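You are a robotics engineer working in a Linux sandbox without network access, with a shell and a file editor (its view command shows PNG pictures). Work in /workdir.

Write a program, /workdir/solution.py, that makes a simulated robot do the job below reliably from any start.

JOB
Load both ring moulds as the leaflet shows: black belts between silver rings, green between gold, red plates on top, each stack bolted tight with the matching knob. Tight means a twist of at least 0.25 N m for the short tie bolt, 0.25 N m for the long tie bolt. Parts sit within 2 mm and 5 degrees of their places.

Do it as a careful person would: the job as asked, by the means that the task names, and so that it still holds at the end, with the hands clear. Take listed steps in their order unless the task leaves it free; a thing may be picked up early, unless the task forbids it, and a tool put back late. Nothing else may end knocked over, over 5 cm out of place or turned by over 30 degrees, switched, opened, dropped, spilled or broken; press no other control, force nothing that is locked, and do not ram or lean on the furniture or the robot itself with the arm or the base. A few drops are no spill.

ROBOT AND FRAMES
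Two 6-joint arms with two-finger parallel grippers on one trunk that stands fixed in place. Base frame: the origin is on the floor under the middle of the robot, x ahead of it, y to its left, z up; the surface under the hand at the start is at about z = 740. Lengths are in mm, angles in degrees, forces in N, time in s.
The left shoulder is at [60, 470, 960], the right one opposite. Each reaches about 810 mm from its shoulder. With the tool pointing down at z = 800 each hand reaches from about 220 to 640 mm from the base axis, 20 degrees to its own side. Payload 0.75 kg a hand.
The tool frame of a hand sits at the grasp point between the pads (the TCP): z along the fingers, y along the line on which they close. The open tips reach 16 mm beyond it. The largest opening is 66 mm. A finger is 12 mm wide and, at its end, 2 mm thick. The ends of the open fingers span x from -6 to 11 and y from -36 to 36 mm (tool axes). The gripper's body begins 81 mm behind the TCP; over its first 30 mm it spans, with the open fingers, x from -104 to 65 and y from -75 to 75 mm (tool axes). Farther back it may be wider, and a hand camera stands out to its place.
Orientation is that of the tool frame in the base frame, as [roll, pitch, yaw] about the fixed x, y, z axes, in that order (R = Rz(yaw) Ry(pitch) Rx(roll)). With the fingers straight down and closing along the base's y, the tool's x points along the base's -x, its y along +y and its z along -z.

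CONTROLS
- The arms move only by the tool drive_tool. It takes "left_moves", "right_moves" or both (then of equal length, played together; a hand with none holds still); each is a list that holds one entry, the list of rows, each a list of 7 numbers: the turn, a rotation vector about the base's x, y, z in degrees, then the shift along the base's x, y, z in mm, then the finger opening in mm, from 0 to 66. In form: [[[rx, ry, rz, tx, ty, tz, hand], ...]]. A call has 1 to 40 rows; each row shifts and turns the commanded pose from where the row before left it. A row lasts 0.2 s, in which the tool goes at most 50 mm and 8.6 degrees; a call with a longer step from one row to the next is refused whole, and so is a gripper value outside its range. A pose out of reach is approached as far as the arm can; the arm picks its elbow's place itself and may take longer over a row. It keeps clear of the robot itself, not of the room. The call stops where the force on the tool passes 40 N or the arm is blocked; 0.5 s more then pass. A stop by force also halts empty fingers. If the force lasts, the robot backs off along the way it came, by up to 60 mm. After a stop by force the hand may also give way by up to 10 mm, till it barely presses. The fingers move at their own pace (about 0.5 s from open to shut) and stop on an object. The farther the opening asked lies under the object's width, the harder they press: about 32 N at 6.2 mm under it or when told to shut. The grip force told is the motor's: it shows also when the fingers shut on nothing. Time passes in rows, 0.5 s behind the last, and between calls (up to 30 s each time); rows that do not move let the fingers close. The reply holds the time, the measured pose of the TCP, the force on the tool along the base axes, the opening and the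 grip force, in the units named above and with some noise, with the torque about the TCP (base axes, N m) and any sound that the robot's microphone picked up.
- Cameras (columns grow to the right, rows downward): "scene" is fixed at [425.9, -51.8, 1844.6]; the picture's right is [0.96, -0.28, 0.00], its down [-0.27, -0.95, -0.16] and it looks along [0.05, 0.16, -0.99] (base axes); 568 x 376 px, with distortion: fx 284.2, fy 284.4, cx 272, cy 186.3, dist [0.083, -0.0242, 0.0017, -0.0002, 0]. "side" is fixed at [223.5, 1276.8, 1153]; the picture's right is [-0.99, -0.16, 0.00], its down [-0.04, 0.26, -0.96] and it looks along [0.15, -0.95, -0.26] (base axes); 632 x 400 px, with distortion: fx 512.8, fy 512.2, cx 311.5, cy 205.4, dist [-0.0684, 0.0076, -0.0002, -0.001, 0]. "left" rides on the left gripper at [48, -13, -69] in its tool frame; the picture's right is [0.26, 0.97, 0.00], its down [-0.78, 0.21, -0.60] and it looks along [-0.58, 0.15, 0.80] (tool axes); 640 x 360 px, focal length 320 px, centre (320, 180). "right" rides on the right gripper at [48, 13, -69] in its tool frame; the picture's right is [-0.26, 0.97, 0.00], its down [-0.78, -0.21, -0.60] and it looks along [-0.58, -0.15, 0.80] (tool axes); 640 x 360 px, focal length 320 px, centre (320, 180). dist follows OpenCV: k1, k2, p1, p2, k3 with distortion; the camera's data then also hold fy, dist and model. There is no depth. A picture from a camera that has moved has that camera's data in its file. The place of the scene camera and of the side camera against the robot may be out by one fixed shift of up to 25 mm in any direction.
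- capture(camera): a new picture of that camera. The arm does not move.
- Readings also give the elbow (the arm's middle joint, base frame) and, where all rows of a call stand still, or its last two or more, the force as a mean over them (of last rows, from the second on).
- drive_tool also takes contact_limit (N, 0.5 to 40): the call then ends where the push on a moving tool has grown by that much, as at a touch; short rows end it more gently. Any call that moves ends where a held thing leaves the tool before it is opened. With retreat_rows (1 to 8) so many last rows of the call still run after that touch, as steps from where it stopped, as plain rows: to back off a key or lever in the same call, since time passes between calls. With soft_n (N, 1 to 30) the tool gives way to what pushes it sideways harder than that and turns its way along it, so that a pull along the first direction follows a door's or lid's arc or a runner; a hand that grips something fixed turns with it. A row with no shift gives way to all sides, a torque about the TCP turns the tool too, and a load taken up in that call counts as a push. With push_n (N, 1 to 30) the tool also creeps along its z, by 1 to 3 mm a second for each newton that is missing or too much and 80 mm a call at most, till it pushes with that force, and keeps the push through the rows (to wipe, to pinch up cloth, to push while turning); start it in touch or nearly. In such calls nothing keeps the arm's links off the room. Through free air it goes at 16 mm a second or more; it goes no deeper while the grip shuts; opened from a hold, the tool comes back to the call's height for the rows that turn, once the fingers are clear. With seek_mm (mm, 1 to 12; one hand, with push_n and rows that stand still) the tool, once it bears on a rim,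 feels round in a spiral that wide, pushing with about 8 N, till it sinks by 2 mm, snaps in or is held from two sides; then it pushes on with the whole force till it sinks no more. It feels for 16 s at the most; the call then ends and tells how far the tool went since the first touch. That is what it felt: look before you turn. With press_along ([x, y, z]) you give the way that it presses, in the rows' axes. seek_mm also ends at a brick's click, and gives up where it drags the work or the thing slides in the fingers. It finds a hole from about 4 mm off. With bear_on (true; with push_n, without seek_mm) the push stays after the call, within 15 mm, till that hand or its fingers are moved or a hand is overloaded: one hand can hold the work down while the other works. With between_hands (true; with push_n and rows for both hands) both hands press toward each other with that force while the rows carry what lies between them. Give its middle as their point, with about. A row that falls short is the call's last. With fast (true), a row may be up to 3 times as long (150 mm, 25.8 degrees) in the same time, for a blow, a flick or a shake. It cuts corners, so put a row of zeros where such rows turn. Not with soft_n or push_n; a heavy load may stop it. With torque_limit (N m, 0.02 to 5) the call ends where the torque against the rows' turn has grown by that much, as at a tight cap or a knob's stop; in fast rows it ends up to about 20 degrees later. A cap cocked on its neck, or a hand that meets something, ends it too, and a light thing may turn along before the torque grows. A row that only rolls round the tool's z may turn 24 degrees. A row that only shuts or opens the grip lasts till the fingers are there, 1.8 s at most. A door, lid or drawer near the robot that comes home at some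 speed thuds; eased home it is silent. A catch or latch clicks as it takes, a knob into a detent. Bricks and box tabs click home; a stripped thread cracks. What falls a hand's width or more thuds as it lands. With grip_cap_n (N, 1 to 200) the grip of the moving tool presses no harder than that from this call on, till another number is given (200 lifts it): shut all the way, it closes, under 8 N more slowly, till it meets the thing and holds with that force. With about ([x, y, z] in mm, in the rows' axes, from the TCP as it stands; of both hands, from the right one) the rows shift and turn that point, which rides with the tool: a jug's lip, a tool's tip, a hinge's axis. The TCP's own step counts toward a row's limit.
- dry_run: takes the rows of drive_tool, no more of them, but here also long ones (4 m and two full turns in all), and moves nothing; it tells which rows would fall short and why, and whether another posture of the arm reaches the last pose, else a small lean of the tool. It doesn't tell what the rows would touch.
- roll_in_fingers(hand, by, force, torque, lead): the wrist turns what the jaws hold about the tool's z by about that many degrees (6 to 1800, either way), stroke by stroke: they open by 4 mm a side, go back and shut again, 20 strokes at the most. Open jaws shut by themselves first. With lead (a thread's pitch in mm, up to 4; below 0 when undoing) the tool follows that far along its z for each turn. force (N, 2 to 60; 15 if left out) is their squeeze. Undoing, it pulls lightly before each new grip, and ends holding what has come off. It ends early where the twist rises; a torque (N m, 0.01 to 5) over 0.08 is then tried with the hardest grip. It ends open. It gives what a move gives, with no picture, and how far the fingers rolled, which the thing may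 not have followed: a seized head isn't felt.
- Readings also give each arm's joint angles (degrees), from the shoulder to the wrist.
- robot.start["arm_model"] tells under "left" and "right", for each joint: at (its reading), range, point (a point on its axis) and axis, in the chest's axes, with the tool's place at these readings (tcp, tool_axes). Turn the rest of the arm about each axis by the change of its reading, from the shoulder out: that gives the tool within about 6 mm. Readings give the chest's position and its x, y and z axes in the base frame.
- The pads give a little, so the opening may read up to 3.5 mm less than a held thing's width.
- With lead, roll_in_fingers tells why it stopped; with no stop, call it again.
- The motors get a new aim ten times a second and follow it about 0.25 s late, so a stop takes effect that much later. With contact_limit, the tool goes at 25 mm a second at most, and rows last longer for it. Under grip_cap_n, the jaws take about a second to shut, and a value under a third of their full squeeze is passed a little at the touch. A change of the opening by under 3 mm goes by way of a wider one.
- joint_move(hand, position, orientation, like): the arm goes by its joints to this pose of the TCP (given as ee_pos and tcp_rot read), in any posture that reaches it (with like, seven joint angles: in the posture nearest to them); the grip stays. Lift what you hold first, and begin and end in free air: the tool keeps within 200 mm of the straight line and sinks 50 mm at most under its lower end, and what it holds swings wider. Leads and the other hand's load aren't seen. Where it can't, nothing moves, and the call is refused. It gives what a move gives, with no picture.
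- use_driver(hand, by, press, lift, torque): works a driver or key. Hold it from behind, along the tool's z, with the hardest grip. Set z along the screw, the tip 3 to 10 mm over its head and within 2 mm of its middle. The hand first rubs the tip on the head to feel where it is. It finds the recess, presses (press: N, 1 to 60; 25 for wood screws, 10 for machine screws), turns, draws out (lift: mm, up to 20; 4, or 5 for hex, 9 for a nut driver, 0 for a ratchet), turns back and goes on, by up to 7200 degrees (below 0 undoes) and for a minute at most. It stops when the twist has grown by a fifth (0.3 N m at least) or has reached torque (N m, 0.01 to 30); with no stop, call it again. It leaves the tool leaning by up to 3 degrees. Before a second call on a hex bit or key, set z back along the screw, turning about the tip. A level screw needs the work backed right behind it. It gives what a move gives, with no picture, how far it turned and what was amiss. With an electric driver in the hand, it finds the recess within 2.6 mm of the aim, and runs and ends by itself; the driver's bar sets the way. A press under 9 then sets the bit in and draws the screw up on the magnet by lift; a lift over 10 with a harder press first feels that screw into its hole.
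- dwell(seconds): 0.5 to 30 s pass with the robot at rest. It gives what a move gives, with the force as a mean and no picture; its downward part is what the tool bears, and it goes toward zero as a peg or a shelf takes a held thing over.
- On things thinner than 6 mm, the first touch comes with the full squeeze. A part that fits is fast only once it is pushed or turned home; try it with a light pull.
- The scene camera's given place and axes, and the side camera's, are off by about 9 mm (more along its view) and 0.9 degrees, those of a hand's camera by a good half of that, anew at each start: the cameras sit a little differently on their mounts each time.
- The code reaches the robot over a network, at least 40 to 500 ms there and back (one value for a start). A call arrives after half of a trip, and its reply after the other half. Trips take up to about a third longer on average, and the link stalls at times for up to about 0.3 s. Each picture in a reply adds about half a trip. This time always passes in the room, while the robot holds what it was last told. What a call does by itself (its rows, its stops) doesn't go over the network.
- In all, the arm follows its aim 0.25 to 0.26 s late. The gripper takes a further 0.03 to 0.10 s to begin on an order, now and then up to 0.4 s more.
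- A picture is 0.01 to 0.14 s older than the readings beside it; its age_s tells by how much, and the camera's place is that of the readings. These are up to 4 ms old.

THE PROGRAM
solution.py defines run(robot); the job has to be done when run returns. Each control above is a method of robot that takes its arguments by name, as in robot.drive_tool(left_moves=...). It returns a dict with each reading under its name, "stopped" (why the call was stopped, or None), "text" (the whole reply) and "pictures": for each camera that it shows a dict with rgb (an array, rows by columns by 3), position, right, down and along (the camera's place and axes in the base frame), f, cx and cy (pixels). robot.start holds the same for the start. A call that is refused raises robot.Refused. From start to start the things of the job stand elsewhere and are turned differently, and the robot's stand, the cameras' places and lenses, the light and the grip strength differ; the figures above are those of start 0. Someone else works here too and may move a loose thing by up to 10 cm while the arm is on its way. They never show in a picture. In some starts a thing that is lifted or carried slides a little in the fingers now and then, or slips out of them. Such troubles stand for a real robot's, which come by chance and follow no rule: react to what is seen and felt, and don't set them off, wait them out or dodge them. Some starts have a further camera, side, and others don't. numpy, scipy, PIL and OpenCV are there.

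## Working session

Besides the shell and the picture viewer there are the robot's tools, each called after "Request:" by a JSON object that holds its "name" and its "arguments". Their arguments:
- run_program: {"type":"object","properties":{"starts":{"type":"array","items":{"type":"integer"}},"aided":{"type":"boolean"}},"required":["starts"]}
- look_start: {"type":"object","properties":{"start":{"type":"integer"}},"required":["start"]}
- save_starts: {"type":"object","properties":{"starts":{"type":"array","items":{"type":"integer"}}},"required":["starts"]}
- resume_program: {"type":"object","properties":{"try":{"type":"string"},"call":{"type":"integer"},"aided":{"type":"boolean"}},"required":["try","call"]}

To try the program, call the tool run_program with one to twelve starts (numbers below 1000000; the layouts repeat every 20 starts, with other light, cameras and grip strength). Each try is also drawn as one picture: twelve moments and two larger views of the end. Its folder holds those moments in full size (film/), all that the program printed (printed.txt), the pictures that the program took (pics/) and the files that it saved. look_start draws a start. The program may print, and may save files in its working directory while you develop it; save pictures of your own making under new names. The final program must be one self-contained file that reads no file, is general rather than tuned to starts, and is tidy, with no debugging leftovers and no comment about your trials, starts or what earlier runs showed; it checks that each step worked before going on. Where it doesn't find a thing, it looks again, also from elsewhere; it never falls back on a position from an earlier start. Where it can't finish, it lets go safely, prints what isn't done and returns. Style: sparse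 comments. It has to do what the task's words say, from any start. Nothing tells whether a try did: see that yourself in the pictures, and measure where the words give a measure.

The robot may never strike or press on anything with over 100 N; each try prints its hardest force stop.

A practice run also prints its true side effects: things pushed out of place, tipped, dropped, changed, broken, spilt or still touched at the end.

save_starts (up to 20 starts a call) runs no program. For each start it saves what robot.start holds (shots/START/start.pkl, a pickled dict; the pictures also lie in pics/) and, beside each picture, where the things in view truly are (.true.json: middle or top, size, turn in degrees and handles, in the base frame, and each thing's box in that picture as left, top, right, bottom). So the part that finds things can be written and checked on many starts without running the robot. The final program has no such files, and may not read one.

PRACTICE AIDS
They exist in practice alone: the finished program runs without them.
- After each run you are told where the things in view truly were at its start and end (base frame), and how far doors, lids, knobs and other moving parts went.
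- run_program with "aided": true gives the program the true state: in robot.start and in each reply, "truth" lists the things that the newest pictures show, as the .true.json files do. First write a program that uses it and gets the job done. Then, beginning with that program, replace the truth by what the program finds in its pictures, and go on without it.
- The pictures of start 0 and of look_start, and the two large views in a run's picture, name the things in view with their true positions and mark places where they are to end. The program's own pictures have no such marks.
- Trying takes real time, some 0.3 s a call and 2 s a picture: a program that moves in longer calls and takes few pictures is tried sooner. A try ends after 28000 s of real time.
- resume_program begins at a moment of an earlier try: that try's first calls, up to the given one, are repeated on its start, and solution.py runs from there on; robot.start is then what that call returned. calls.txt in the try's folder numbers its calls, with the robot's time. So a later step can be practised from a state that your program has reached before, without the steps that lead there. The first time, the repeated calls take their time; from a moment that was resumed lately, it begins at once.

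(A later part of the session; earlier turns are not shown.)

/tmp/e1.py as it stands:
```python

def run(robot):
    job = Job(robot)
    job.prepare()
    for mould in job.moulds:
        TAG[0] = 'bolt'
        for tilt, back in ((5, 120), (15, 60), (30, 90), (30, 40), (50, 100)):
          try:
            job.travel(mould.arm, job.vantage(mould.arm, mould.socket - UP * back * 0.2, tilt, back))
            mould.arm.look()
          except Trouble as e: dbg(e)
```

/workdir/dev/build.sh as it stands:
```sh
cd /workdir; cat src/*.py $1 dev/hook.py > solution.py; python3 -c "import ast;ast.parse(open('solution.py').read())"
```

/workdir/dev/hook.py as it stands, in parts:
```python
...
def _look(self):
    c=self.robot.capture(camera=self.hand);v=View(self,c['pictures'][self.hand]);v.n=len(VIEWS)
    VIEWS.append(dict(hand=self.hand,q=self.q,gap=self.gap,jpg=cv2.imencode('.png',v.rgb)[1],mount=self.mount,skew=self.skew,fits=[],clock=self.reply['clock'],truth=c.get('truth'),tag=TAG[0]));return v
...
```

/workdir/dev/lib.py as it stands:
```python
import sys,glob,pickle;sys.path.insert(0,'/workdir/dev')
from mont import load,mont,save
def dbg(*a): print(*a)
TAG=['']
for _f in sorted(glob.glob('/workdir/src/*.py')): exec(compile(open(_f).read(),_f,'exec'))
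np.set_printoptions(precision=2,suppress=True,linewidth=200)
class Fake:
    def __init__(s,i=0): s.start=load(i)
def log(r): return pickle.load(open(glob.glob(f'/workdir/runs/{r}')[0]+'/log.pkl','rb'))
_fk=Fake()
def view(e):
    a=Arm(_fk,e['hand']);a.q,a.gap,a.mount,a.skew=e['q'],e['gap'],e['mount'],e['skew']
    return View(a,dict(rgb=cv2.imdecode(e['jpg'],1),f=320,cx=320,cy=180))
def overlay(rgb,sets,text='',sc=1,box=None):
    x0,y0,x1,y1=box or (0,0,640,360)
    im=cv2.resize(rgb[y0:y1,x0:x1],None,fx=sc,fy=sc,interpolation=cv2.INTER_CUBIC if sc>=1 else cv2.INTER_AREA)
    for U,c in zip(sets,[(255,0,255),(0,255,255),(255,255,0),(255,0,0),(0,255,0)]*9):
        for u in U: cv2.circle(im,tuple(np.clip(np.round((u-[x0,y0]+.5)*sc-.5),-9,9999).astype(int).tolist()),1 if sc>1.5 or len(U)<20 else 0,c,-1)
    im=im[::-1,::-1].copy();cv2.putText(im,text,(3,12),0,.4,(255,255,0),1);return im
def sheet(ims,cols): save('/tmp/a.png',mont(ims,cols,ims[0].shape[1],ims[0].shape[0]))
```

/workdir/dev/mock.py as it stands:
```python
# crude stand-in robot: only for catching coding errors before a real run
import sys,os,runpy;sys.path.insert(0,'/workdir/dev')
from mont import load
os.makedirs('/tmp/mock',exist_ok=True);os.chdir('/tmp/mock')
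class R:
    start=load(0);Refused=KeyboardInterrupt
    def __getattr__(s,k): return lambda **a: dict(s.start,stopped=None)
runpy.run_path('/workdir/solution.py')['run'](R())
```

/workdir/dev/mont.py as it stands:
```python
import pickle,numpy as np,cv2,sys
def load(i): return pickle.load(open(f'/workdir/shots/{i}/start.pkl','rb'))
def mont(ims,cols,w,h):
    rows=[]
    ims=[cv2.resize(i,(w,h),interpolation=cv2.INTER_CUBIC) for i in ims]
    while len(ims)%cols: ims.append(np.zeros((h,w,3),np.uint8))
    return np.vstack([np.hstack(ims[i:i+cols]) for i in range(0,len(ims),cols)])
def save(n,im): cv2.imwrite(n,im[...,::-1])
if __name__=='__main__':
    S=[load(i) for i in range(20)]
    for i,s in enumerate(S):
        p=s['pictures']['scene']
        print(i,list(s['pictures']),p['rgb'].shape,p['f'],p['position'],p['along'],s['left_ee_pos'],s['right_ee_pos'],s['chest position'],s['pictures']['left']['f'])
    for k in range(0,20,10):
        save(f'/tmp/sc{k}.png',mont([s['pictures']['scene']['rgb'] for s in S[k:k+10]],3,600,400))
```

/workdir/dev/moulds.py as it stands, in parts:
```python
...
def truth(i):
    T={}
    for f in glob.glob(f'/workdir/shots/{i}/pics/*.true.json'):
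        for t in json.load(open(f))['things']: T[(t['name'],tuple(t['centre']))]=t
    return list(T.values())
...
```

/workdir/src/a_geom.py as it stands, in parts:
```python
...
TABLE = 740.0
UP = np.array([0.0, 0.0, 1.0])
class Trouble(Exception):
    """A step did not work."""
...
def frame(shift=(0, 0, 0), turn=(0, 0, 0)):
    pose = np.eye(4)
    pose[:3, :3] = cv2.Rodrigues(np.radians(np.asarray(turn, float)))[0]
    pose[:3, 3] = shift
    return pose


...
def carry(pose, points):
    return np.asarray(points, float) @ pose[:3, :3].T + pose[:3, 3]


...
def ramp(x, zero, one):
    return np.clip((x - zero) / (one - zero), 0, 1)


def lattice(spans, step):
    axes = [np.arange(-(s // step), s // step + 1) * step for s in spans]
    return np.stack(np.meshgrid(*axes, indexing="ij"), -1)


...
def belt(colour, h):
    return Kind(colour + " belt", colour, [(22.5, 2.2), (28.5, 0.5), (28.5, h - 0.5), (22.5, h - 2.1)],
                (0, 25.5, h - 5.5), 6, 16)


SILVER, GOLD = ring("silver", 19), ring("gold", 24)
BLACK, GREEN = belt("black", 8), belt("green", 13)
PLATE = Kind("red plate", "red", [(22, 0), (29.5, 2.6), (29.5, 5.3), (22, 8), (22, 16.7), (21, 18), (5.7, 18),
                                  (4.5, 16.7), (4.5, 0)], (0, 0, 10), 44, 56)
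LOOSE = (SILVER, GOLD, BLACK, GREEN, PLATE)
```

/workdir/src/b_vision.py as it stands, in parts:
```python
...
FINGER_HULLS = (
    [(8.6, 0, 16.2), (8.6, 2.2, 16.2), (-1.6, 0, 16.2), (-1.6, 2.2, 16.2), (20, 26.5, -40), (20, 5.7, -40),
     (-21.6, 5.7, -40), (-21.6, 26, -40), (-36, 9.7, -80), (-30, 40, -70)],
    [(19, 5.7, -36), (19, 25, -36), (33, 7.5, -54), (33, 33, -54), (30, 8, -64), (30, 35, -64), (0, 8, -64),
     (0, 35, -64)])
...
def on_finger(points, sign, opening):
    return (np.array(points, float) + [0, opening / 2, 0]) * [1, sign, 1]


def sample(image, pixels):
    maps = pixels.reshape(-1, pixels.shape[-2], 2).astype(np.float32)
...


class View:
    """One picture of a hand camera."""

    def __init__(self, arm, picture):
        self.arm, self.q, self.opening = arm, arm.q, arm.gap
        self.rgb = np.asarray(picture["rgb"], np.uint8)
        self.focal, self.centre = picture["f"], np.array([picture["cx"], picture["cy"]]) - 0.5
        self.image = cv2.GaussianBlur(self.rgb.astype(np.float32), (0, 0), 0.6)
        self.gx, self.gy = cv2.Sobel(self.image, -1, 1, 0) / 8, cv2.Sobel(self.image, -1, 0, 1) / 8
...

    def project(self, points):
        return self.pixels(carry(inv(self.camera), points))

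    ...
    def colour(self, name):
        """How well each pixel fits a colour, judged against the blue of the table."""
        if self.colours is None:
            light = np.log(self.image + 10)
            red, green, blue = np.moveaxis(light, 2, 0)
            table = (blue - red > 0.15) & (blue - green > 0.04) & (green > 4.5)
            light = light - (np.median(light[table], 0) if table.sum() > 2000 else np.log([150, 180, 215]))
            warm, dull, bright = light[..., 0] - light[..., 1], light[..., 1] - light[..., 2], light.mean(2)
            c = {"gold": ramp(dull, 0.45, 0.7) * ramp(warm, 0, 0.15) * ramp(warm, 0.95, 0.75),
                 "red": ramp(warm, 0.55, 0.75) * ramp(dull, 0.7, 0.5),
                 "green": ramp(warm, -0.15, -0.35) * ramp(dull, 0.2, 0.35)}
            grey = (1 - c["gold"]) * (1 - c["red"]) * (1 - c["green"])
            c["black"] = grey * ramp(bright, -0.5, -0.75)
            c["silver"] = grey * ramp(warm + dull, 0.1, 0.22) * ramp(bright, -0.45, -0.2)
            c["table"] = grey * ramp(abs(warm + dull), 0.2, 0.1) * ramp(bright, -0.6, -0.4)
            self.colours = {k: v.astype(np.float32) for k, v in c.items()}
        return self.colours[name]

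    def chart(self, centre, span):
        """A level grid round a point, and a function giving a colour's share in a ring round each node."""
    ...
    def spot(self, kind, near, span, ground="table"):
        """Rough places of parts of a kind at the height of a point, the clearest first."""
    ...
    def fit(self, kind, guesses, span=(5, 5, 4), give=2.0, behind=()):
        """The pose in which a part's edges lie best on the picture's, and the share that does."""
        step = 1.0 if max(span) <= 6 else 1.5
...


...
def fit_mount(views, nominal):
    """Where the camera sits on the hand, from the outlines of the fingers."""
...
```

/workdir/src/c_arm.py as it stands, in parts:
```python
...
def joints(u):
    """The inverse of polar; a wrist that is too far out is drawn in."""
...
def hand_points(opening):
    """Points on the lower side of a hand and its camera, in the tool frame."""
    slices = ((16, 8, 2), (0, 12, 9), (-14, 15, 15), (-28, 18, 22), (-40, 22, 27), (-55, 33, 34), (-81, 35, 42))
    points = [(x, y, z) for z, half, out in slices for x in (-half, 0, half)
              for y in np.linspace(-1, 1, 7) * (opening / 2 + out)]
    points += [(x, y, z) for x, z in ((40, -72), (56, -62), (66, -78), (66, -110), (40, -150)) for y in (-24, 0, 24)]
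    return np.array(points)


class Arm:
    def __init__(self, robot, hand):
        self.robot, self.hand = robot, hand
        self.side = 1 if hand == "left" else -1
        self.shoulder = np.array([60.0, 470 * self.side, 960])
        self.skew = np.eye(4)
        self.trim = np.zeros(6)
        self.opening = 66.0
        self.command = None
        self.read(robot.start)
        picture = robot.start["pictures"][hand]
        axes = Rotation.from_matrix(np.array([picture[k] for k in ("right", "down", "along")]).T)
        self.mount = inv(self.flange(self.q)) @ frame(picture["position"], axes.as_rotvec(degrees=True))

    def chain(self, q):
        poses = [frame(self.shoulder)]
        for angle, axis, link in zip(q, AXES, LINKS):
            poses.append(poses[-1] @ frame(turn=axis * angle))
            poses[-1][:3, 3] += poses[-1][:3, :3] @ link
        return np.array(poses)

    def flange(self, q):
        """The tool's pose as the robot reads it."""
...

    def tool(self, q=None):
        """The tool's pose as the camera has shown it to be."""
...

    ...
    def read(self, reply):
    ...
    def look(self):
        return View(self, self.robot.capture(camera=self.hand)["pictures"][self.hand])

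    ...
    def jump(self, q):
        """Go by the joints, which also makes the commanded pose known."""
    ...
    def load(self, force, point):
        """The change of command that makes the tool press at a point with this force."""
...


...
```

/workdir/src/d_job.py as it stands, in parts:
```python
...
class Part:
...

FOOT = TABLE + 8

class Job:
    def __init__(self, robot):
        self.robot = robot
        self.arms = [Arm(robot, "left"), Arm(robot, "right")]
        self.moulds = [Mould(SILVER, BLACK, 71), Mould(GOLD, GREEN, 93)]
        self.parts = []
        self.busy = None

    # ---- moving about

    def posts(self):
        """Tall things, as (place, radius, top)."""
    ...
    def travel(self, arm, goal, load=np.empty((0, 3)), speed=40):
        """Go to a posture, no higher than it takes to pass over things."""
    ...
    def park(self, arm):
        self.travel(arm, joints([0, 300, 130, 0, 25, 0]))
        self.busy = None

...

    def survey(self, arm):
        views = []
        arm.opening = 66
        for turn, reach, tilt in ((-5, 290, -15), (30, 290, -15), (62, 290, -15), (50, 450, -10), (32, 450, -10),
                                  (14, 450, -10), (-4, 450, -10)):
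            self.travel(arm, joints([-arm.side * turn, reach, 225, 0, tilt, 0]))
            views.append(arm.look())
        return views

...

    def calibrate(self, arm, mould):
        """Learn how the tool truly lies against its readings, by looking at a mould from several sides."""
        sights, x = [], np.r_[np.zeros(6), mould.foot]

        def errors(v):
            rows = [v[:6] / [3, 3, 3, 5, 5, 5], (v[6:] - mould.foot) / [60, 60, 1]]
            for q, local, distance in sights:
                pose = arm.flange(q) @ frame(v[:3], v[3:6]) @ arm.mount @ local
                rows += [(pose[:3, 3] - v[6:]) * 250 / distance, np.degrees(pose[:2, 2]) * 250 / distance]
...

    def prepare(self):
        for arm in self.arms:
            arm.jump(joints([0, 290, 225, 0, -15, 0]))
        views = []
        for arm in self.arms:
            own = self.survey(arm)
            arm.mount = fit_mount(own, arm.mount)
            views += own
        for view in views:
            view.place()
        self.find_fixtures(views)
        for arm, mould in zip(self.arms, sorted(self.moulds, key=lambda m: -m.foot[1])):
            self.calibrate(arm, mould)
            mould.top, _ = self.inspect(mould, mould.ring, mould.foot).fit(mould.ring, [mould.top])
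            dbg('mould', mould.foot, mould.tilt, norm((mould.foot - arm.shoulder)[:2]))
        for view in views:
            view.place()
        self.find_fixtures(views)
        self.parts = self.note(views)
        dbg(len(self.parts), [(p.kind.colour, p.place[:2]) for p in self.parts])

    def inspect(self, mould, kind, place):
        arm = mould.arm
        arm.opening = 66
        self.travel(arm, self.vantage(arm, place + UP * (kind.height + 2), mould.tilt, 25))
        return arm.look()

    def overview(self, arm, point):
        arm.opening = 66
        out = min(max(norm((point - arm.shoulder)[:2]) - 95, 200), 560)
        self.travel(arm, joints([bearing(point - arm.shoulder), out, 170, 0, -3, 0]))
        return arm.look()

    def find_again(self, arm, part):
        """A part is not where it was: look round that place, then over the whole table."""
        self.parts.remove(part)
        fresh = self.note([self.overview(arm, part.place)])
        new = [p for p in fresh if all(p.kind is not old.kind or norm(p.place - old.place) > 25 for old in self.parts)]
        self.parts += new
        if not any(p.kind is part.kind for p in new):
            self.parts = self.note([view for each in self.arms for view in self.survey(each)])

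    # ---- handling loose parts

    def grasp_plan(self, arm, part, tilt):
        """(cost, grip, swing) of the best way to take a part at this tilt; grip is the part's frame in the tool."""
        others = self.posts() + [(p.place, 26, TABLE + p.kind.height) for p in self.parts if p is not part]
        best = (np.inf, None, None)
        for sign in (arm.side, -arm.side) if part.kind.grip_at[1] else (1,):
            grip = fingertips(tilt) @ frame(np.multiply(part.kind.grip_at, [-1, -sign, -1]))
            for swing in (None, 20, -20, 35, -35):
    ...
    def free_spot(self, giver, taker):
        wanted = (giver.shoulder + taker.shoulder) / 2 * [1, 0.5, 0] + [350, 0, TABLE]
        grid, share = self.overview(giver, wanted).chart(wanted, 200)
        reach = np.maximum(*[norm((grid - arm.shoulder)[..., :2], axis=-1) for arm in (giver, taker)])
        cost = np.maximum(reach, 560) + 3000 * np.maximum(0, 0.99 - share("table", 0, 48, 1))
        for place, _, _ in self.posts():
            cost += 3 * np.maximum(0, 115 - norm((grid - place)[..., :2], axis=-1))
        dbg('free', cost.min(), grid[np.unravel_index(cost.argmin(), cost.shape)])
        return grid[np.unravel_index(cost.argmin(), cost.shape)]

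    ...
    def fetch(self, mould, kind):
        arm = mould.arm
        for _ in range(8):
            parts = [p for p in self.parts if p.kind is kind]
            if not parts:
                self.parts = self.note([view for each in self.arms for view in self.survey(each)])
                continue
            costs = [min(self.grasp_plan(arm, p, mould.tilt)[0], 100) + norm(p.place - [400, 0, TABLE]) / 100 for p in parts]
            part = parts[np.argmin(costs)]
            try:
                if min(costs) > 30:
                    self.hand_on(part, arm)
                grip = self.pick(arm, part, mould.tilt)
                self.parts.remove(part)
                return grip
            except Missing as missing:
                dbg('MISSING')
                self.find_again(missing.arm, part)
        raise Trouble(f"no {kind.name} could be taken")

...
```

View /tmp/b.png

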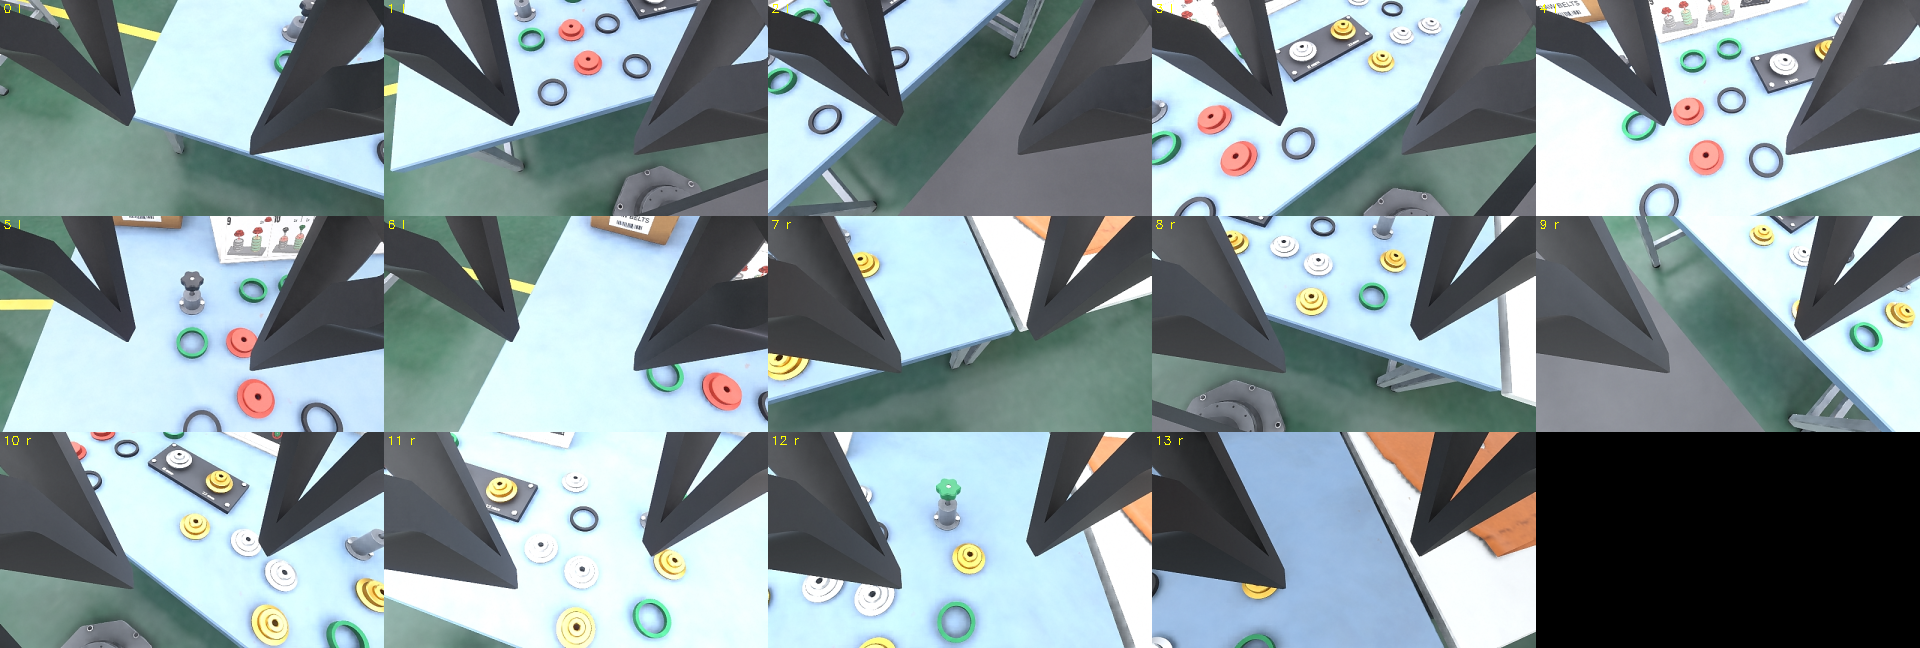

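View /tmp/a.png

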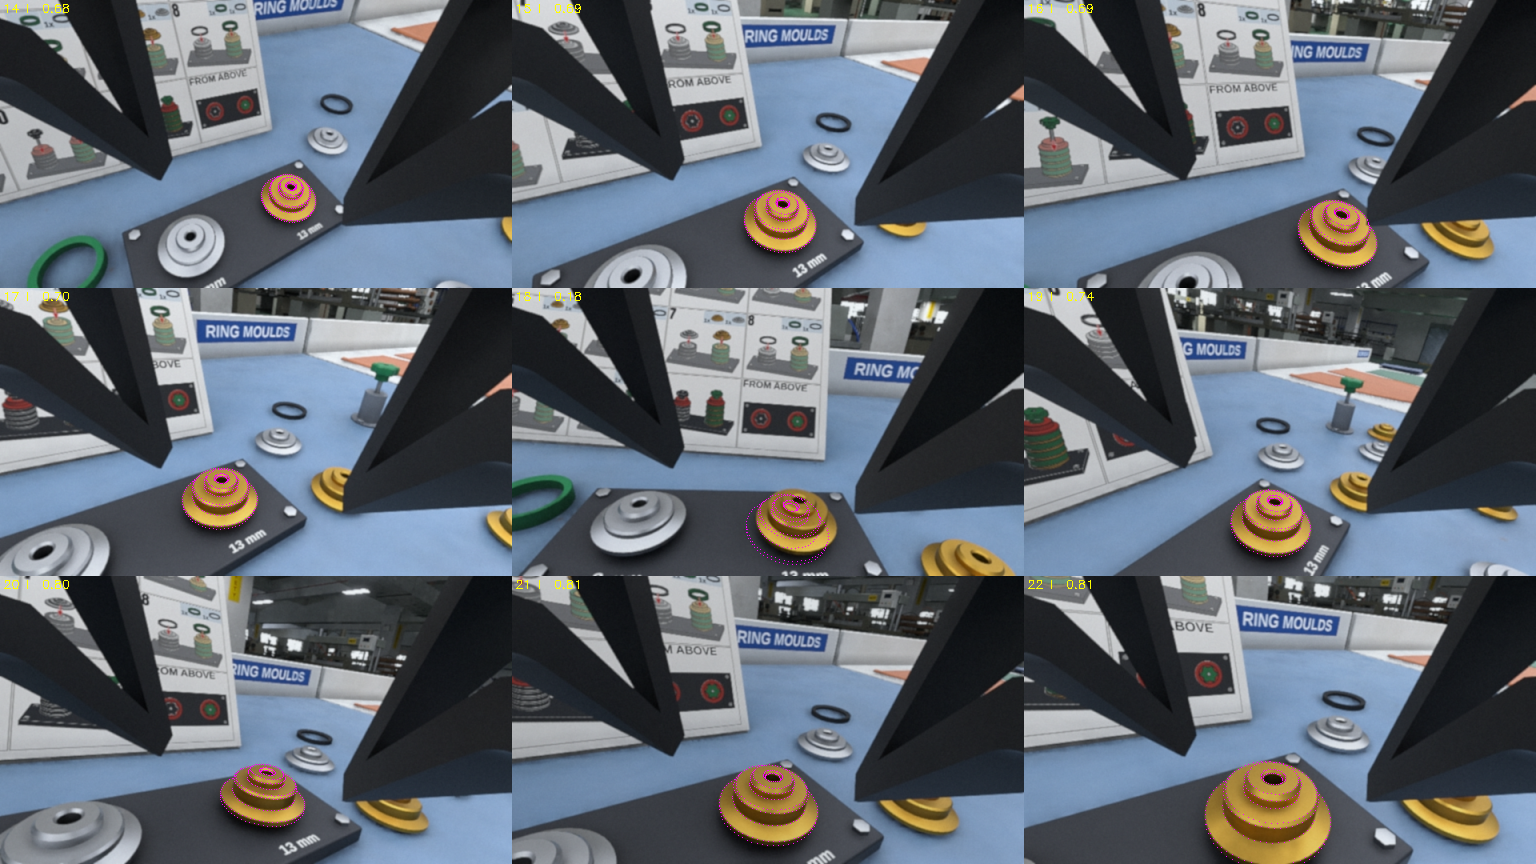

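```bash
cd /workdir
python3 - <<'EOF'
s=open('src/b_vision.py').read()
a=s.index("class View:");b=s.index("    def project(")
s=s[:a]+'''def camera_pose(picture):
    axes = Rotation.from_matrix(np.array([picture[k] for k in ("right", "down", "along")]).T)
    return frame(picture["position"], axes.as_rotvec(degrees=True))


class View:
    """One picture, of the scene camera or of the camera on an arm."""

    def __init__(self, picture, arm=None):
        self.rgb = np.asarray(picture["rgb"], np.uint8)
        self.focal, self.centre = picture["f"], np.array([picture["cx"], picture["cy"]]) - 0.5
        self.barrel = None if picture.get("dist") is None else picture["dist"][:2]
        self.image = cv2.GaussianBlur(self.rgb.astype(np.float32), (0, 0), 0.6 if arm else 0.3)
        self.gx, self.gy = cv2.Sobel(self.image, -1, 1, 0) / 8, cv2.Sobel(self.image, -1, 0, 1) / 8
        self.colours = None
        self.camera = arm.tool() @ arm.mount if arm else camera_pose(picture)
        self.opening = arm.gap if arm else None
        hidden = np.zeros(self.rgb.shape[:2], np.uint8)
        hidden[[0, -1]] = hidden[:, [0, -1]] = 1
        for sign in (1, -1) if arm else ():
            for hull in FINGER_HULLS:
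                corners = self.pixels(carry(inv(arm.mount), on_finger(hull, sign, arm.gap)))
                cv2.fillConvexPoly(hidden, cv2.convexHull(np.round(corners).astype(np.int32)), 1)
        self.free = 1 - cv2.dilate(hidden, np.ones((7, 7))).astype(np.float32)

    def pixels(self, local):
        flat = local[..., :2] / np.maximum(local[..., 2:], 1)
        if self.barrel is not None:
            r2 = np.minimum((flat ** 2).sum(-1, keepdims=True), 1.5)
            flat = flat * (1 + self.barrel[0] * r2 + self.barrel[1] * r2 ** 2)
        return flat * self.focal + self.centre

'''+s[b:]
open('src/b_vision.py','w').write(s)
s=open('src/c_arm.py').read()
a=s.index('        picture = robot.start["pictures"][hand]');b=s.index("    def chain(")
s=s[:a]+'        self.mount = inv(self.flange(self.q)) @ camera_pose(robot.start["pictures"][hand])\n\n'+s[b:]
s=s.replace('View(self, self.robot.capture(camera=self.hand)["pictures"][self.hand])','View(self.robot.capture(camera=self.hand)["pictures"][self.hand], self)')
open('src/c_arm.py','w').write(s)
EOF
sed -i "s/View(self,c\['pictures'\]\[self.hand\])/View(c['pictures'][self.hand],self)/" dev/hook.py
sed -i "s/return View(a,dict(rgb=cv2.imdecode(e\['jpg'\],1),f=320,cx=320,cy=180))/return View(dict(rgb=cv2.imdecode(e['jpg'],1),f=320,cx=320,cy=180),a)/" dev/lib.py
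cd dev; grep -n "def truth" -A6 moulds.py; python3 - <<'EOF'
from lib import *
ims=[]
for i in range(20):
    p=load(i)['pictures']['scene'];print(i,p['rgb'].shape[:2],np.round(p['position']),round(p['f']),round(p.get('fy',0)-p['f'],1),p.get('model'),np.array(p.get('dist',[0])))
    v=View(p);g=lattice((290,560,0),2)[::-1,::-1,0]+[500,0,748]
    if i in(0,2,3,5,7,9,11,12,14,16,17,19): ims.append(sample(v.rgb,v.project(g)))
sheet(ims,3)
EOF
```

```text
8:def truth(i):
9-    T={}
10-    for f in glob.glob(f'/workdir/shots/{i}/pics/*.true.json'):
11-        for t in json.load(open(f))['things']: T[(t['name'],tuple(t['centre']))]=t
12-    return list(T.values())
13-if __name__=='__main__':
14-  ims=[]
0 (376, 568) [ 426.  -52. 1845.] 284 0.2 radial [ 0.08 -0.02  0.   -0.    0.  ]
1 (376, 568) [ 272.    2. 1849.] 441 0.5 radial [ 0.08 -0.02  0.   -0.    0.  ]
2 (376, 568) [ 593.   26. 1783.] 472 0.4 radial [ 0.08 -0.02  0.   -0.    0.  ]
3 (376, 568) [ 201. -176. 1830.] 466 0.5 radial [ 0.08 -0.02  0.   -0.    0.  ]
4 (376, 568) [ 306. -416. 1789.] 328 0.3 radial [ 0.08 -0.02  0.   -0.    0.  ]
5 (376, 568) [  96. -158. 1765.] 449 0.4 radial [ 0.08 -0.02  0.   -0.    0.  ]
6 (376, 568) [ 159.   50. 1815.] 446 0.4 radial [ 0.08 -0.02  0.   -0.    0.  ]
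7 (376, 568) [ 236.  -97. 1814.] 383 0.4 radial [ 0.08 -0.02  0.   -0.    0.  ]
8 (376, 568) [ 246.  -75. 1800.] 334 0.3 radial [ 0.08 -0.02  0.   -0.    0.  ]
9 (376, 568) [  64. -267. 2068.] 508 0.5 radial [ 0.08 -0.02  0.   -0.    0.  ]
10 (376, 568) [ 244. -209. 1782.] 401 0.4 radial [ 0.08 -0.02  0.   -0.    0.  ]
11 (376, 568) [ 149. -266. 1744.] 322 0.4 radial [ 0.08 -0.02  0.   -0.    0.  ]
12 (376, 568) [ 206. -237. 1793.] 420 0.4 radial [ 0.08 -0.02  0.   -0.    0.  ]
13 (376, 568) [ 132. -382. 2124.] 508 0.5 radial [ 0.08 -0.02  0.   -0.    0.  ]
14 (376, 568) [  70.   26. 1802.] 462 0.4 radial [ 0.08 -0.02  0.   -0.    0.  ]
15 (376, 568) [ 188. -257. 1784.] 421 0.4 radial [ 0.08 -0.02  0.   -0.    0.  ]
16 (376, 568) [ 256. -102. 1847.] 264 0.3 radial [ 0.08 -0.02  0.   -0.    0.  ]
17 (376, 568) [ 211. -322. 1785.] 285 0.3 radial [ 0.08 -0.02  0.   -0.    0.  ]
18 (376, 568) [ 275.  -69. 1806.] 444 0.4 radial [ 0.08 -0.02  0.   -0.    0.  ]
19 (376, 568) [ 325. -147. 1800.] 276 0.3 radial [ 0.08 -0.02  0.   -0.    0.  ]
```

View /tmp/a.png

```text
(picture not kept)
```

```bash
cd /workdir; cd dev; python3 - <<'EOF'
from lib import *
from moulds import truth
K={'narrow raw belt':BLACK,'wide raw belt':GREEN,'narrow mould ring':SILVER,'wide mould ring':GOLD,'closing plate':PLATE}
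st={}
for i in range(20):
    p=load(i)['pictures']['scene'];v=View(p);T=truth(i)
    D=[(k,q) for k in LOOSE for q in v.spot(k,np.array([500,0,740.]),560)]
    d=[min([q-t['centre'] for k,q in D if k is K[t['name']]] or [np.ones(3)*999],key=norm) for t in T]
    sh=np.median([x for x in d if norm(x)<50],0);ok=[norm(x-sh)<20 for x in d]
    light=np.log(v.image+10);r,g,b=np.moveaxis(light,2,0);tb=np.median(light[(b-r>.15)&(b-g>.04)&(g>4.5)],0);light=np.float32(light-tb)
    for t,x,o in zip(T,d,ok):
        if o:
            a=np.linspace(0,6.28,24);l=np.median(sample(light,v.project(np.r_[(x+t['centre'])[:2],746]+25.5*np.c_[np.cos(a),np.sin(a),0*a])[None])[0],0);st.setdefault(K[t['name']].colour,[]).append([l[0]-l[1],l[1]-l[2],l.mean()])
    print(i,len(T),len(D),sum(ok),sh[:2],'res',max(norm((x-sh)[:2]) for x,o in zip(d,ok) if o).round(),[K[t['name']].colour for t,o in zip(T,ok) if not o])
for k,v in st.items(): print(k,np.percentile(v,[1,50,99],0).T.round(2).tolist())
EOF
```

```text
0 16 13 12 [-16.5 -13.5] res 4.0 ['green', 'green', 'green', 'green']
1 16 15 14 [-19.5   3. ] res 7.0 ['silver', 'green']
2 16 16 16 [  7.  -28.5] res 18.0 []
3 16 15 13 [-13.  10.] res 10.0 ['black', 'silver', 'gold']
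4 16 16 13 [4. 0.] res 5.0 ['black', 'black', 'black']
5 16 17 14 [5.5 3. ] res 9.0 ['silver', 'black']
6 16 14 13 [14.  2.] res 8.0 ['silver', 'green', 'gold']
7 16 17 15 [18.  6.] res 3.0 ['gold']
8 16 16 14 [ 0.5 -1. ] res 5.0 ['silver', 'black']
9 16 16 14 [ -4.5 -23.5] res 5.0 ['black', 'gold']
10 16 16 15 [7. 9.] res 5.0 ['silver']
11 16 15 12 [ -2.5 -14.5] res 4.0 ['silver', 'black', 'green', 'gold']
12 16 17 15 [ 33. -12.] res 12.0 ['black']
13 16 16 14 [9. 7.] res 17.0 ['black', 'green']
14 16 14 13 [ 6. -1.] res 11.0 ['silver', 'silver', 'gold']
15 16 15 13 [-29.   2.] res 5.0 ['silver', 'silver', 'gold']
16 16 13 11 [8. 8.] res 7.0 ['silver', 'green', 'green', 'green', 'green']
17 16 15 14 [ 28. -22.] res 9.0 ['silver', 'black']
18 16 18 15 [ 4. -1.] res 6.0 ['silver']
19 16 18 16 [ 1. -5.] res 7.0 []
black [[-0.04, 0.04, 0.09], [-0.04, 0.01, 0.08], [-1.04, -0.89, -0.64]]
silver [[0.1, 0.14, 0.15], [0.09, 0.12, 0.16], [0.12, 0.27, 0.33]]
red [[0.64, 0.77, 0.87], [0.13, 0.19, 0.24], [-0.46, -0.39, -0.33]]
gold [[0.2, 0.31, 0.36], [0.59, 0.73, 0.89], [-0.17, -0.04, 0.02]]
green [[-0.54, -0.46, -0.32], [0.29, 0.39, 0.46], [-0.84, -0.59, -0.47]]
```

```bash
cd /workdir; python3 - <<'EOF'
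s=open('src/b_vision.py').read()
a=s.index('            c = {"gold"');b=s.index("            self.colours = {k")
s=s[:a]+'''            c = {"gold": ramp(dull, 0.35, 0.55) * ramp(warm, 0, 0.15) * ramp(dull - warm, -0.1, 0.1),
                 "red": ramp(warm, 0.4, 0.6) * ramp(warm - dull, 0.1, 0.3),
                 "green": ramp(warm, -0.08, -0.2) * ramp(dull, 0.1, 0.22)}
            grey = (1 - c["gold"]) * (1 - c["red"]) * (1 - c["green"])
            c["black"] = grey * ramp(bright, -0.35, -0.6)
            c["silver"] = grey * ramp(warm + dull, 0.08, 0.18) * ramp(bright, -0.4, -0.15)
            c["table"] = grey * ramp(abs(warm + dull), 0.2, 0.1) * ramp(bright, -0.5, -0.3)
'''+s[b:]
open('src/b_vision.py','w').write(s)
s=open('src/c_arm.py').read()
s=s.replace('''(-55, 33, 34), (-81, 35, 42))''','''(-55, 33, 34),
              (-81, 35, 75 - opening / 2))''')
open('src/c_arm.py','w').write(s)
s=open('src/d_job.py').read()
s=s.replace("FOOT = TABLE + 8","FOOT = TABLE + 20")
s=s.replace("self.travel(arm, joints([0, 300, 130, 0, 25, 0]))","self.travel(arm, arm.parked)")
a=s.index("    def survey(");b=s.index("    def calibrate(")
s=s[:a]+'''    def scene(self):
        if self.busy:
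            self.park(self.busy)
        view = View(self.robot.capture(camera="scene")["pictures"]["scene"])
        view.camera = self.scene_error @ view.camera
        return view

    def sweep(self, arm):
        """Pictures of an arm's side of the table from its own camera."""
        arm.opening = 66
        views = []
        for turn in (10, 28, 46):
            self.travel(arm, joints([-arm.side * turn, 400, 170, 0, -3, 0]))
            views.append(arm.look())
        return views

    def note(self, views):
        self.parts = []
        for view in views:
            for kind in LOOSE:
                for place in view.spot(kind, BENCH, 560):
                    taken = [p.place for p in self.parts] + [post[0] for post in self.posts()]
                    if all(norm((place - other)[:2]) > 45 for other in taken):
                        self.parts.append(Part(kind, place))
        dbg(len(self.parts), *[f'{p.kind.colour}{p.place[:2].round()}' for p in self.parts])

    def find_fixtures(self, views):
        feet = []
        for mould in self.moulds:
            feet.append([p for view in views for p in view.spot(mould.ring, BENCH + UP * (FOOT - TABLE), 560, "black")])
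            knobs = []
            for view in views:
                grid, share = view.chart(BENCH + UP * (mould.knob_height - 5), 560)
                colour = mould.belt.colour
                score = share(colour, 0, 14, 0.9) * (1 - share(colour, 24, 30)) * share("table", 26, 44) ** 2
                knobs.append((score.max(), grid[np.unravel_index(score.argmax(), score.shape)]))
            score, place = max(knobs, key=lambda knob: knob[0])
            dbg('knob', score, place)
            mould.socket = place if score > 0.2 else None
        pairs = [(a, b) for a in feet[0] for b in feet[1] if 80 < norm(a - b) < 140]
        for mould, foot in zip(self.moulds, pairs[0] if pairs else ()):
            mould.foot, mould.top, mould.top_kind = foot, frame(foot), mould.ring
        return all(m.foot is not None and m.socket is not None for m in self.moulds)

'''+s[b:]
a=s.index("    def prepare(");b=s.index("    def inspect(")
s=s[:a]+'''    def prepare(self):
        for arm in self.arms:
            arm.jump(arm.parked)
        views = [self.scene()]
        for arm in self.arms:
            own = self.sweep(arm)
            arm.mount = fit_mount(own, arm.mount)
            views += own
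        if not self.find_fixtures(views[:1]) and not self.find_fixtures(views):
            raise Trouble("the moulds and their bolts are not to be seen")
        rough = np.mean([m.foot for m in self.moulds], 0)
        for arm, mould in zip(self.arms, sorted(self.moulds, key=lambda m: -m.foot[1])):
            self.calibrate(arm, mould)
            mould.top, _ = self.inspect(mould, mould.ring, mould.foot).fit(mould.ring, [mould.top])
            dbg('mould', mould.foot, mould.tilt, norm((mould.foot - arm.shoulder)[:2]))
        self.scene_error = frame((np.mean([m.foot for m in self.moulds], 0) - rough) * [1, 1, 0])
        for m in self.moulds:
            m.socket = carry(self.scene_error, m.socket)
        self.note([self.scene()])

'''+s[b:]
a=s.index("    def overview(");b=s.index("    # ---- handling loose parts")
s=s[:a]+'''    def find_again(self, kind):
        self.note([self.scene()])
        if not any(p.kind is kind for p in self.parts):
            self.note([self.scene(), *self.sweep(self.arms[0]), *self.sweep(self.arms[1])])

'''+s[b:]
s=s.replace("self.overview(giver, wanted).chart","self.scene().chart").replace("self.find_again(missing.arm, part)","self.find_again(kind)").replace("self.parts = self.note([view for each in self.arms for view in self.survey(each)])","self.find_again(kind)")
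s=s.replace("        self.busy = None\n\n    # ---- moving","        self.busy = None\n        self.scene_error = np.eye(4)\n\n    # ---- moving")
s=s.replace("FOOT = TABLE + 20","FOOT = TABLE + 20\nBENCH = np.array([480.0, 0.0, TABLE])")
open('src/d_job.py','w').write(s)
s=open('src/c_arm.py').read()
s=s.replace("        self.skew = np.eye(4)\n","        self.parked = joints([25 * self.side, 300, 170, 0, 20, 0])\n        self.skew = np.eye(4)\n")
open('src/c_arm.py','w').write(s)
EOF
cd dev; python3 - <<'EOF'
from lib import *
import lib
for i in range(20):
    f=Fake(i);j=Job(f);o=[];lib.dbg=lambda *a:o.append(a[1:]);ok=j.find_fixtures([View(f.start['pictures']['scene'])]);print(i,ok,*[f'{s:.2f} {p[:2]}' for s,p in o],[m.foot for m in j.moulds][0])
EOF
sh build.sh /tmp/e1.py; python3 mock.py 2>&1 | tail -3
```

```text
0 True 0.63 [338. 496.] 0.68 [ 574. -322.] [524.  92. 760.]
1 False 0.55 [430. 394.] 0.60 [ 572. -366.] None
2 True 0.42 [594. 356.] 0.57 [ 612. -404.] [548.  32. 760.]
3 False 0.71 [342. 398.] 0.59 [ 592. -452.] None
4 True 0.61 [576. 214.] 0.62 [ 590. -460.] [542. -48. 760.]
5 True 0.55 [350. 314.] 0.64 [ 598. -466.] [540. -48. 760.]
6 True 0.71 [368. 438.] 0.62 [ 558. -318.] [502. 106. 760.]
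7 True 0.71 [308. 460.] 0.58 [ 564. -310.] [506. 110. 760.]
8 True 0.52 [304. -48.] 0.61 [ 492. -416.] [442.   6. 760.]
9 False 0.51 [ 608. -378.] 0.63 [ 646. -384.] None
10 True 0.51 [572. 326.] 0.58 [ 604. -352.] [546.  62. 760.]
11 False 0.57 [510. 308.] 0.59 [ 546. -378.] None
12 True 0.75 [382. 508.] 0.55 [ 580. -386.] [522.  42. 760.]
13 True 0.56 [534. 344.] 0.55 [ 548. -360.] [498.  40. 760.]
14 False 0.64 [390. -98.] 0.66 [ 552. -376.] None
15 False 0.73 [316. 412.] 0.58 [ 520. -408.] None
16 True 0.44 [606. 428.] 0.61 [ 602. -308.] [548. 114. 760.]
17 False 0.57 [596. 254.] 0.59 [ 626. -442.] None
18 False 0.49 [592. 410.] 0.58 [ 598. -310.] None
19 True 0.47 [644. 318.] 0.61 [ 648. -424.] [590.   0. 760.]
  File "/workdir/solution.py", line 711, in calibrate
    raise Trouble(f"the {arm.hand} camera does not make out the {mould.ring.colour} mould")
<run_path>.Trouble: the left camera does not make out the silver mould
```

```bash
cd /workdir; python3 - <<'EOF'
s=open('src/d_job.py').read()
s=s.replace('''                colour = mould.belt.colour
                score = share(colour, 0, 14, 0.9) * (1 - share(colour, 24, 30)) * share("table", 26, 44) ** 2
''','''                colour = mould.belt.colour.replace("black", "pitch")
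                score = share(colour, 4, 14, 0.9) * (1 - share(colour, 24, 30)) * share("table", 26, 44) ** 2
                score *= 1 - view.chart(BENCH, 560)[1]("table", 0, 20)
''')
open('src/d_job.py','w').write(s)
s=open('src/b_vision.py').read()
s=s.replace('''            c["silver"] =''','''            c["pitch"] = grey * ramp(bright, -0.55, -0.95)
            c["silver"] =''')
open('src/b_vision.py','w').write(s)
EOF
cd dev; python3 - <<'EOF'
from lib import *
import lib
for i in range(20):
    f=Fake(i);j=Job(f);o=[];lib.dbg=lambda *a:o.append(a[1:]);ok=j.find_fixtures([View(f.start['pictures']['scene'])]);print(i,*[f'{s:.2f} {p[:2]}' for s,p in o],end=' | ')
EOF
sh build.sh /tmp/e1.py
```

```text
0 0.15 [556. 548.] 0.57 [ 576. -326.] | 1 0.11 [ 376. -146.] 0.61 [ 572. -364.] | 2 0.14 [594. 340.] 0.58 [ 612. -404.] | 3 0.22 [ 280. -476.] 0.62 [ 592. -452.] | 4 0.22 [592. 254.] 0.59 [ 592. -460.] | 5 0.23 [598. 270.] 0.66 [ 600. -466.] | 6 0.22 [292.  -6.] 0.65 [ 558. -318.] | 7 0.22 [556. 416.] 0.58 [ 564. -310.] | 8 0.20 [306. -48.] 0.61 [ 492. -414.] | 9 0.21 [630. 336.] 0.62 [ 644. -384.] | 10 0.15 [568. 430.] 0.59 [ 602. -352.] | 11 0.23 [534. 346.] 0.60 [ 546. -378.] | 12 0.23 [576. 358.] 0.57 [ 580. -386.] | 13 0.21 [554. 380.] 0.56 [ 554. -362.] | 14 0.15 [ 636. -148.] 0.67 [ 552. -376.] | 15 0.26 [510. 310.] 0.58 [ 520. -408.] | 16 0.18 [602. 422.] 0.60 [ 602. -308.] | 17 0.23 [618. 292.] 0.61 [ 626. -442.] | 18 0.21 [590. 402.] 0.60 [ 598. -308.] | 19 0.21 [418.   4.] 0.61 [ 648. -424.] | 
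```

Request:
{"name": "run_program", "arguments": {"starts": [0,9], "aided": true}}

```text
start 0: the program crashed; ended at 43 s after 19 calls; force stops 0; side effects: none; picture: runs/015_start0/film.png
truly, at the start (base frame, mm): narrow raw belt middle [371.0, 432.0, 744.0], turned -168.0 degrees; narrow mould ring middle [372.0, -79.0, 749.0], turned -73.0 degrees; narrow raw belt middle [673.0, -210.0, 744.0], turned -69.0 degrees; narrow mould ring middle [509.0, -252.0, 749.0], turned -96.0 degrees; narrow raw belt middle [389.0, 242.0, 744.0], turned -64.0 degrees; narrow mould ring middle [604.0, -126.0, 749.0], turned -89.0 degrees; narrow raw belt middle [396.0, 141.0, 744.0], turned -94.0 degrees; closing plate middle [493.0, 315.0, 749.0], turned -106.0 degrees; wide raw belt middle [576.0, 205.0, 746.0], turned -96.0 degrees; wide mould ring middle [520.0, -349.0, 752.0], turned -69.0 degrees; wide raw belt middle [503.0, 433.0, 746.0], turned -84.0 degrees; wide mould ring middle [376.0, -223.0, 752.0], turned -91.0 degrees; wide raw belt middle [417.0, -326.0, 746.0], turned -72.0 degrees; wide mould ring middle [503.0, -121.0, 752.0], turned -118.0 degrees; wide raw belt middle [584.0, 294.0, 746.0], turned -92.0 degrees; closing plate middle [386.0, 336.0, 749.0], turned -64.0 degrees
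truly, at the end (base frame, mm): narrow raw belt middle [371.0, 432.0, 744.0], turned -168.0 degrees; narrow mould ring middle [372.0, -79.0, 749.0], turned -73.0 degrees; narrow raw belt middle [673.0, -210.0, 744.0], turned -69.0 degrees; narrow mould ring middle [509.0, -252.0, 749.0], turned -96.0 degrees; narrow raw belt middle [389.0, 242.0, 744.0], turned -64.0 degrees; narrow mould ring middle [604.0, -126.0, 749.0], turned -89.0 degrees; narrow raw belt middle [396.0, 141.0, 744.0], turned -94.0 degrees; closing plate middle [493.0, 315.0, 749.0], turned -106.0 degrees; wide raw belt middle [576.0, 205.0, 746.0], turned -96.0 degrees; wide mould ring middle [520.0, -349.0, 752.0], turned -69.0 degrees; wide raw belt middle [503.0, 433.0, 746.0], turned -84.0 degrees; wide mould ring middle [376.0, -223.0, 752.0], turned -91.0 degrees; wide raw belt middle [417.0, -326.0, 746.0], turned -72.0 degrees; wide mould ring middle [503.0, -121.0, 752.0], turned -118.0 degrees; wide raw belt middle [584.0, 294.0, 746.0], turned -92.0 degrees; closing plate middle [386.0, 336.0, 749.0], turned -64.0 degrees
Traceback (most recent call last):
  File "solution.py", line 947, in run
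    try: _run(robot)
         ~~~~^^^^^^^
  File "solution.py", line 913, in run
    job.prepare()
    ~~~~~~~~~~~^^
  File "solution.py", line 732, in prepare
    self.calibrate(arm, mould)
    ~~~~~~~~~~~~~~^^^^^^^^^^^^
  File "solution.py", line 707, in calibrate
    sights.append((view.q, local, local[2, 3]))
                   ^^^^^^
AttributeError: 'View' object has no attribute 'q'

start 9: the program crashed; ended at 38 s after 19 calls; force stops 0; side effects: none; picture: runs/015_start9/film.png
truly, at the start (base frame, mm): narrow raw belt middle [413.0, 351.0, 744.0], turned -106.0 degrees; narrow mould ring middle [507.0, -173.0, 749.0], turned -98.0 degrees; narrow raw belt middle [597.0, -227.0, 744.0], turned -93.0 degrees; narrow mould ring middle [489.0, -255.0, 749.0], turned -95.0 degrees; narrow raw belt middle [421.0, 170.0, 744.0], turned -98.0 degrees; narrow mould ring middle [684.0, -179.0, 749.0], turned 124.0 degrees; narrow raw belt middle [551.0, 185.0, 744.0], turned -92.0 degrees; closing plate middle [554.0, 271.0, 749.0], turned -78.0 degrees; wide raw belt middle [682.0, 145.0, 746.0], turned -103.0 degrees; wide mould ring middle [558.0, -404.0, 752.0], turned -109.0 degrees; wide raw belt middle [554.0, 363.0, 746.0], turned -99.0 degrees; wide mould ring middle [401.0, -273.0, 752.0], turned -93.0 degrees; wide raw belt middle [453.0, -382.0, 746.0], turned -105.0 degrees; wide mould ring middle [474.0, -75.0, 752.0], turned -108.0 degrees; wide raw belt middle [672.0, 232.0, 746.0], turned -74.0 degrees; closing plate middle [458.0, 263.0, 749.0], turned 179.0 degrees
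truly, at the end (base frame, mm): narrow raw belt middle [413.0, 351.0, 744.0], turned -106.0 degrees; narrow mould ring middle [507.0, -173.0, 749.0], turned -98.0 degrees; narrow raw belt middle [597.0, -227.0, 744.0], turned -93.0 degrees; narrow mould ring middle [489.0, -255.0, 749.0], turned -95.0 degrees; narrow raw belt middle [421.0, 170.0, 744.0], turned -98.0 degrees; narrow mould ring middle [684.0, -179.0, 749.0], turned 124.0 degrees; narrow raw belt middle [551.0, 185.0, 744.0], turned -92.0 degrees; closing plate middle [554.0, 271.0, 749.0], turned -78.0 degrees; wide raw belt middle [682.0, 145.0, 746.0], turned -103.0 degrees; wide mould ring middle [558.0, -404.0, 752.0], turned -109.0 degrees; wide raw belt middle [554.0, 363.0, 746.0], turned -99.0 degrees; wide mould ring middle [401.0, -273.0, 752.0], turned -93.0 degrees; wide raw belt middle [453.0, -382.0, 746.0], turned -105.0 degrees; wide mould ring middle [474.0, -75.0, 752.0], turned -108.0 degrees; wide raw belt middle [672.0, 232.0, 746.0], turned -74.0 degrees; closing plate middle [458.0, 263.0, 749.0], turned 179.0 degrees
Traceback (most recent call last):
  File "solution.py", line 947, in run
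    try: _run(robot)
         ~~~~^^^^^^^
  File "solution.py", line 913, in run
    job.prepare()
    ~~~~~~~~~~~^^
  File "solution.py", line 732, in prepare
    self.calibrate(arm, mould)
    ~~~~~~~~~~~~~~^^^^^^^^^^^^
  File "solution.py", line 707, in calibrate
    sights.append((view.q, local, local[2, 3]))
                   ^^^^^^
AttributeError: 'View' object has no attribute 'q'
```

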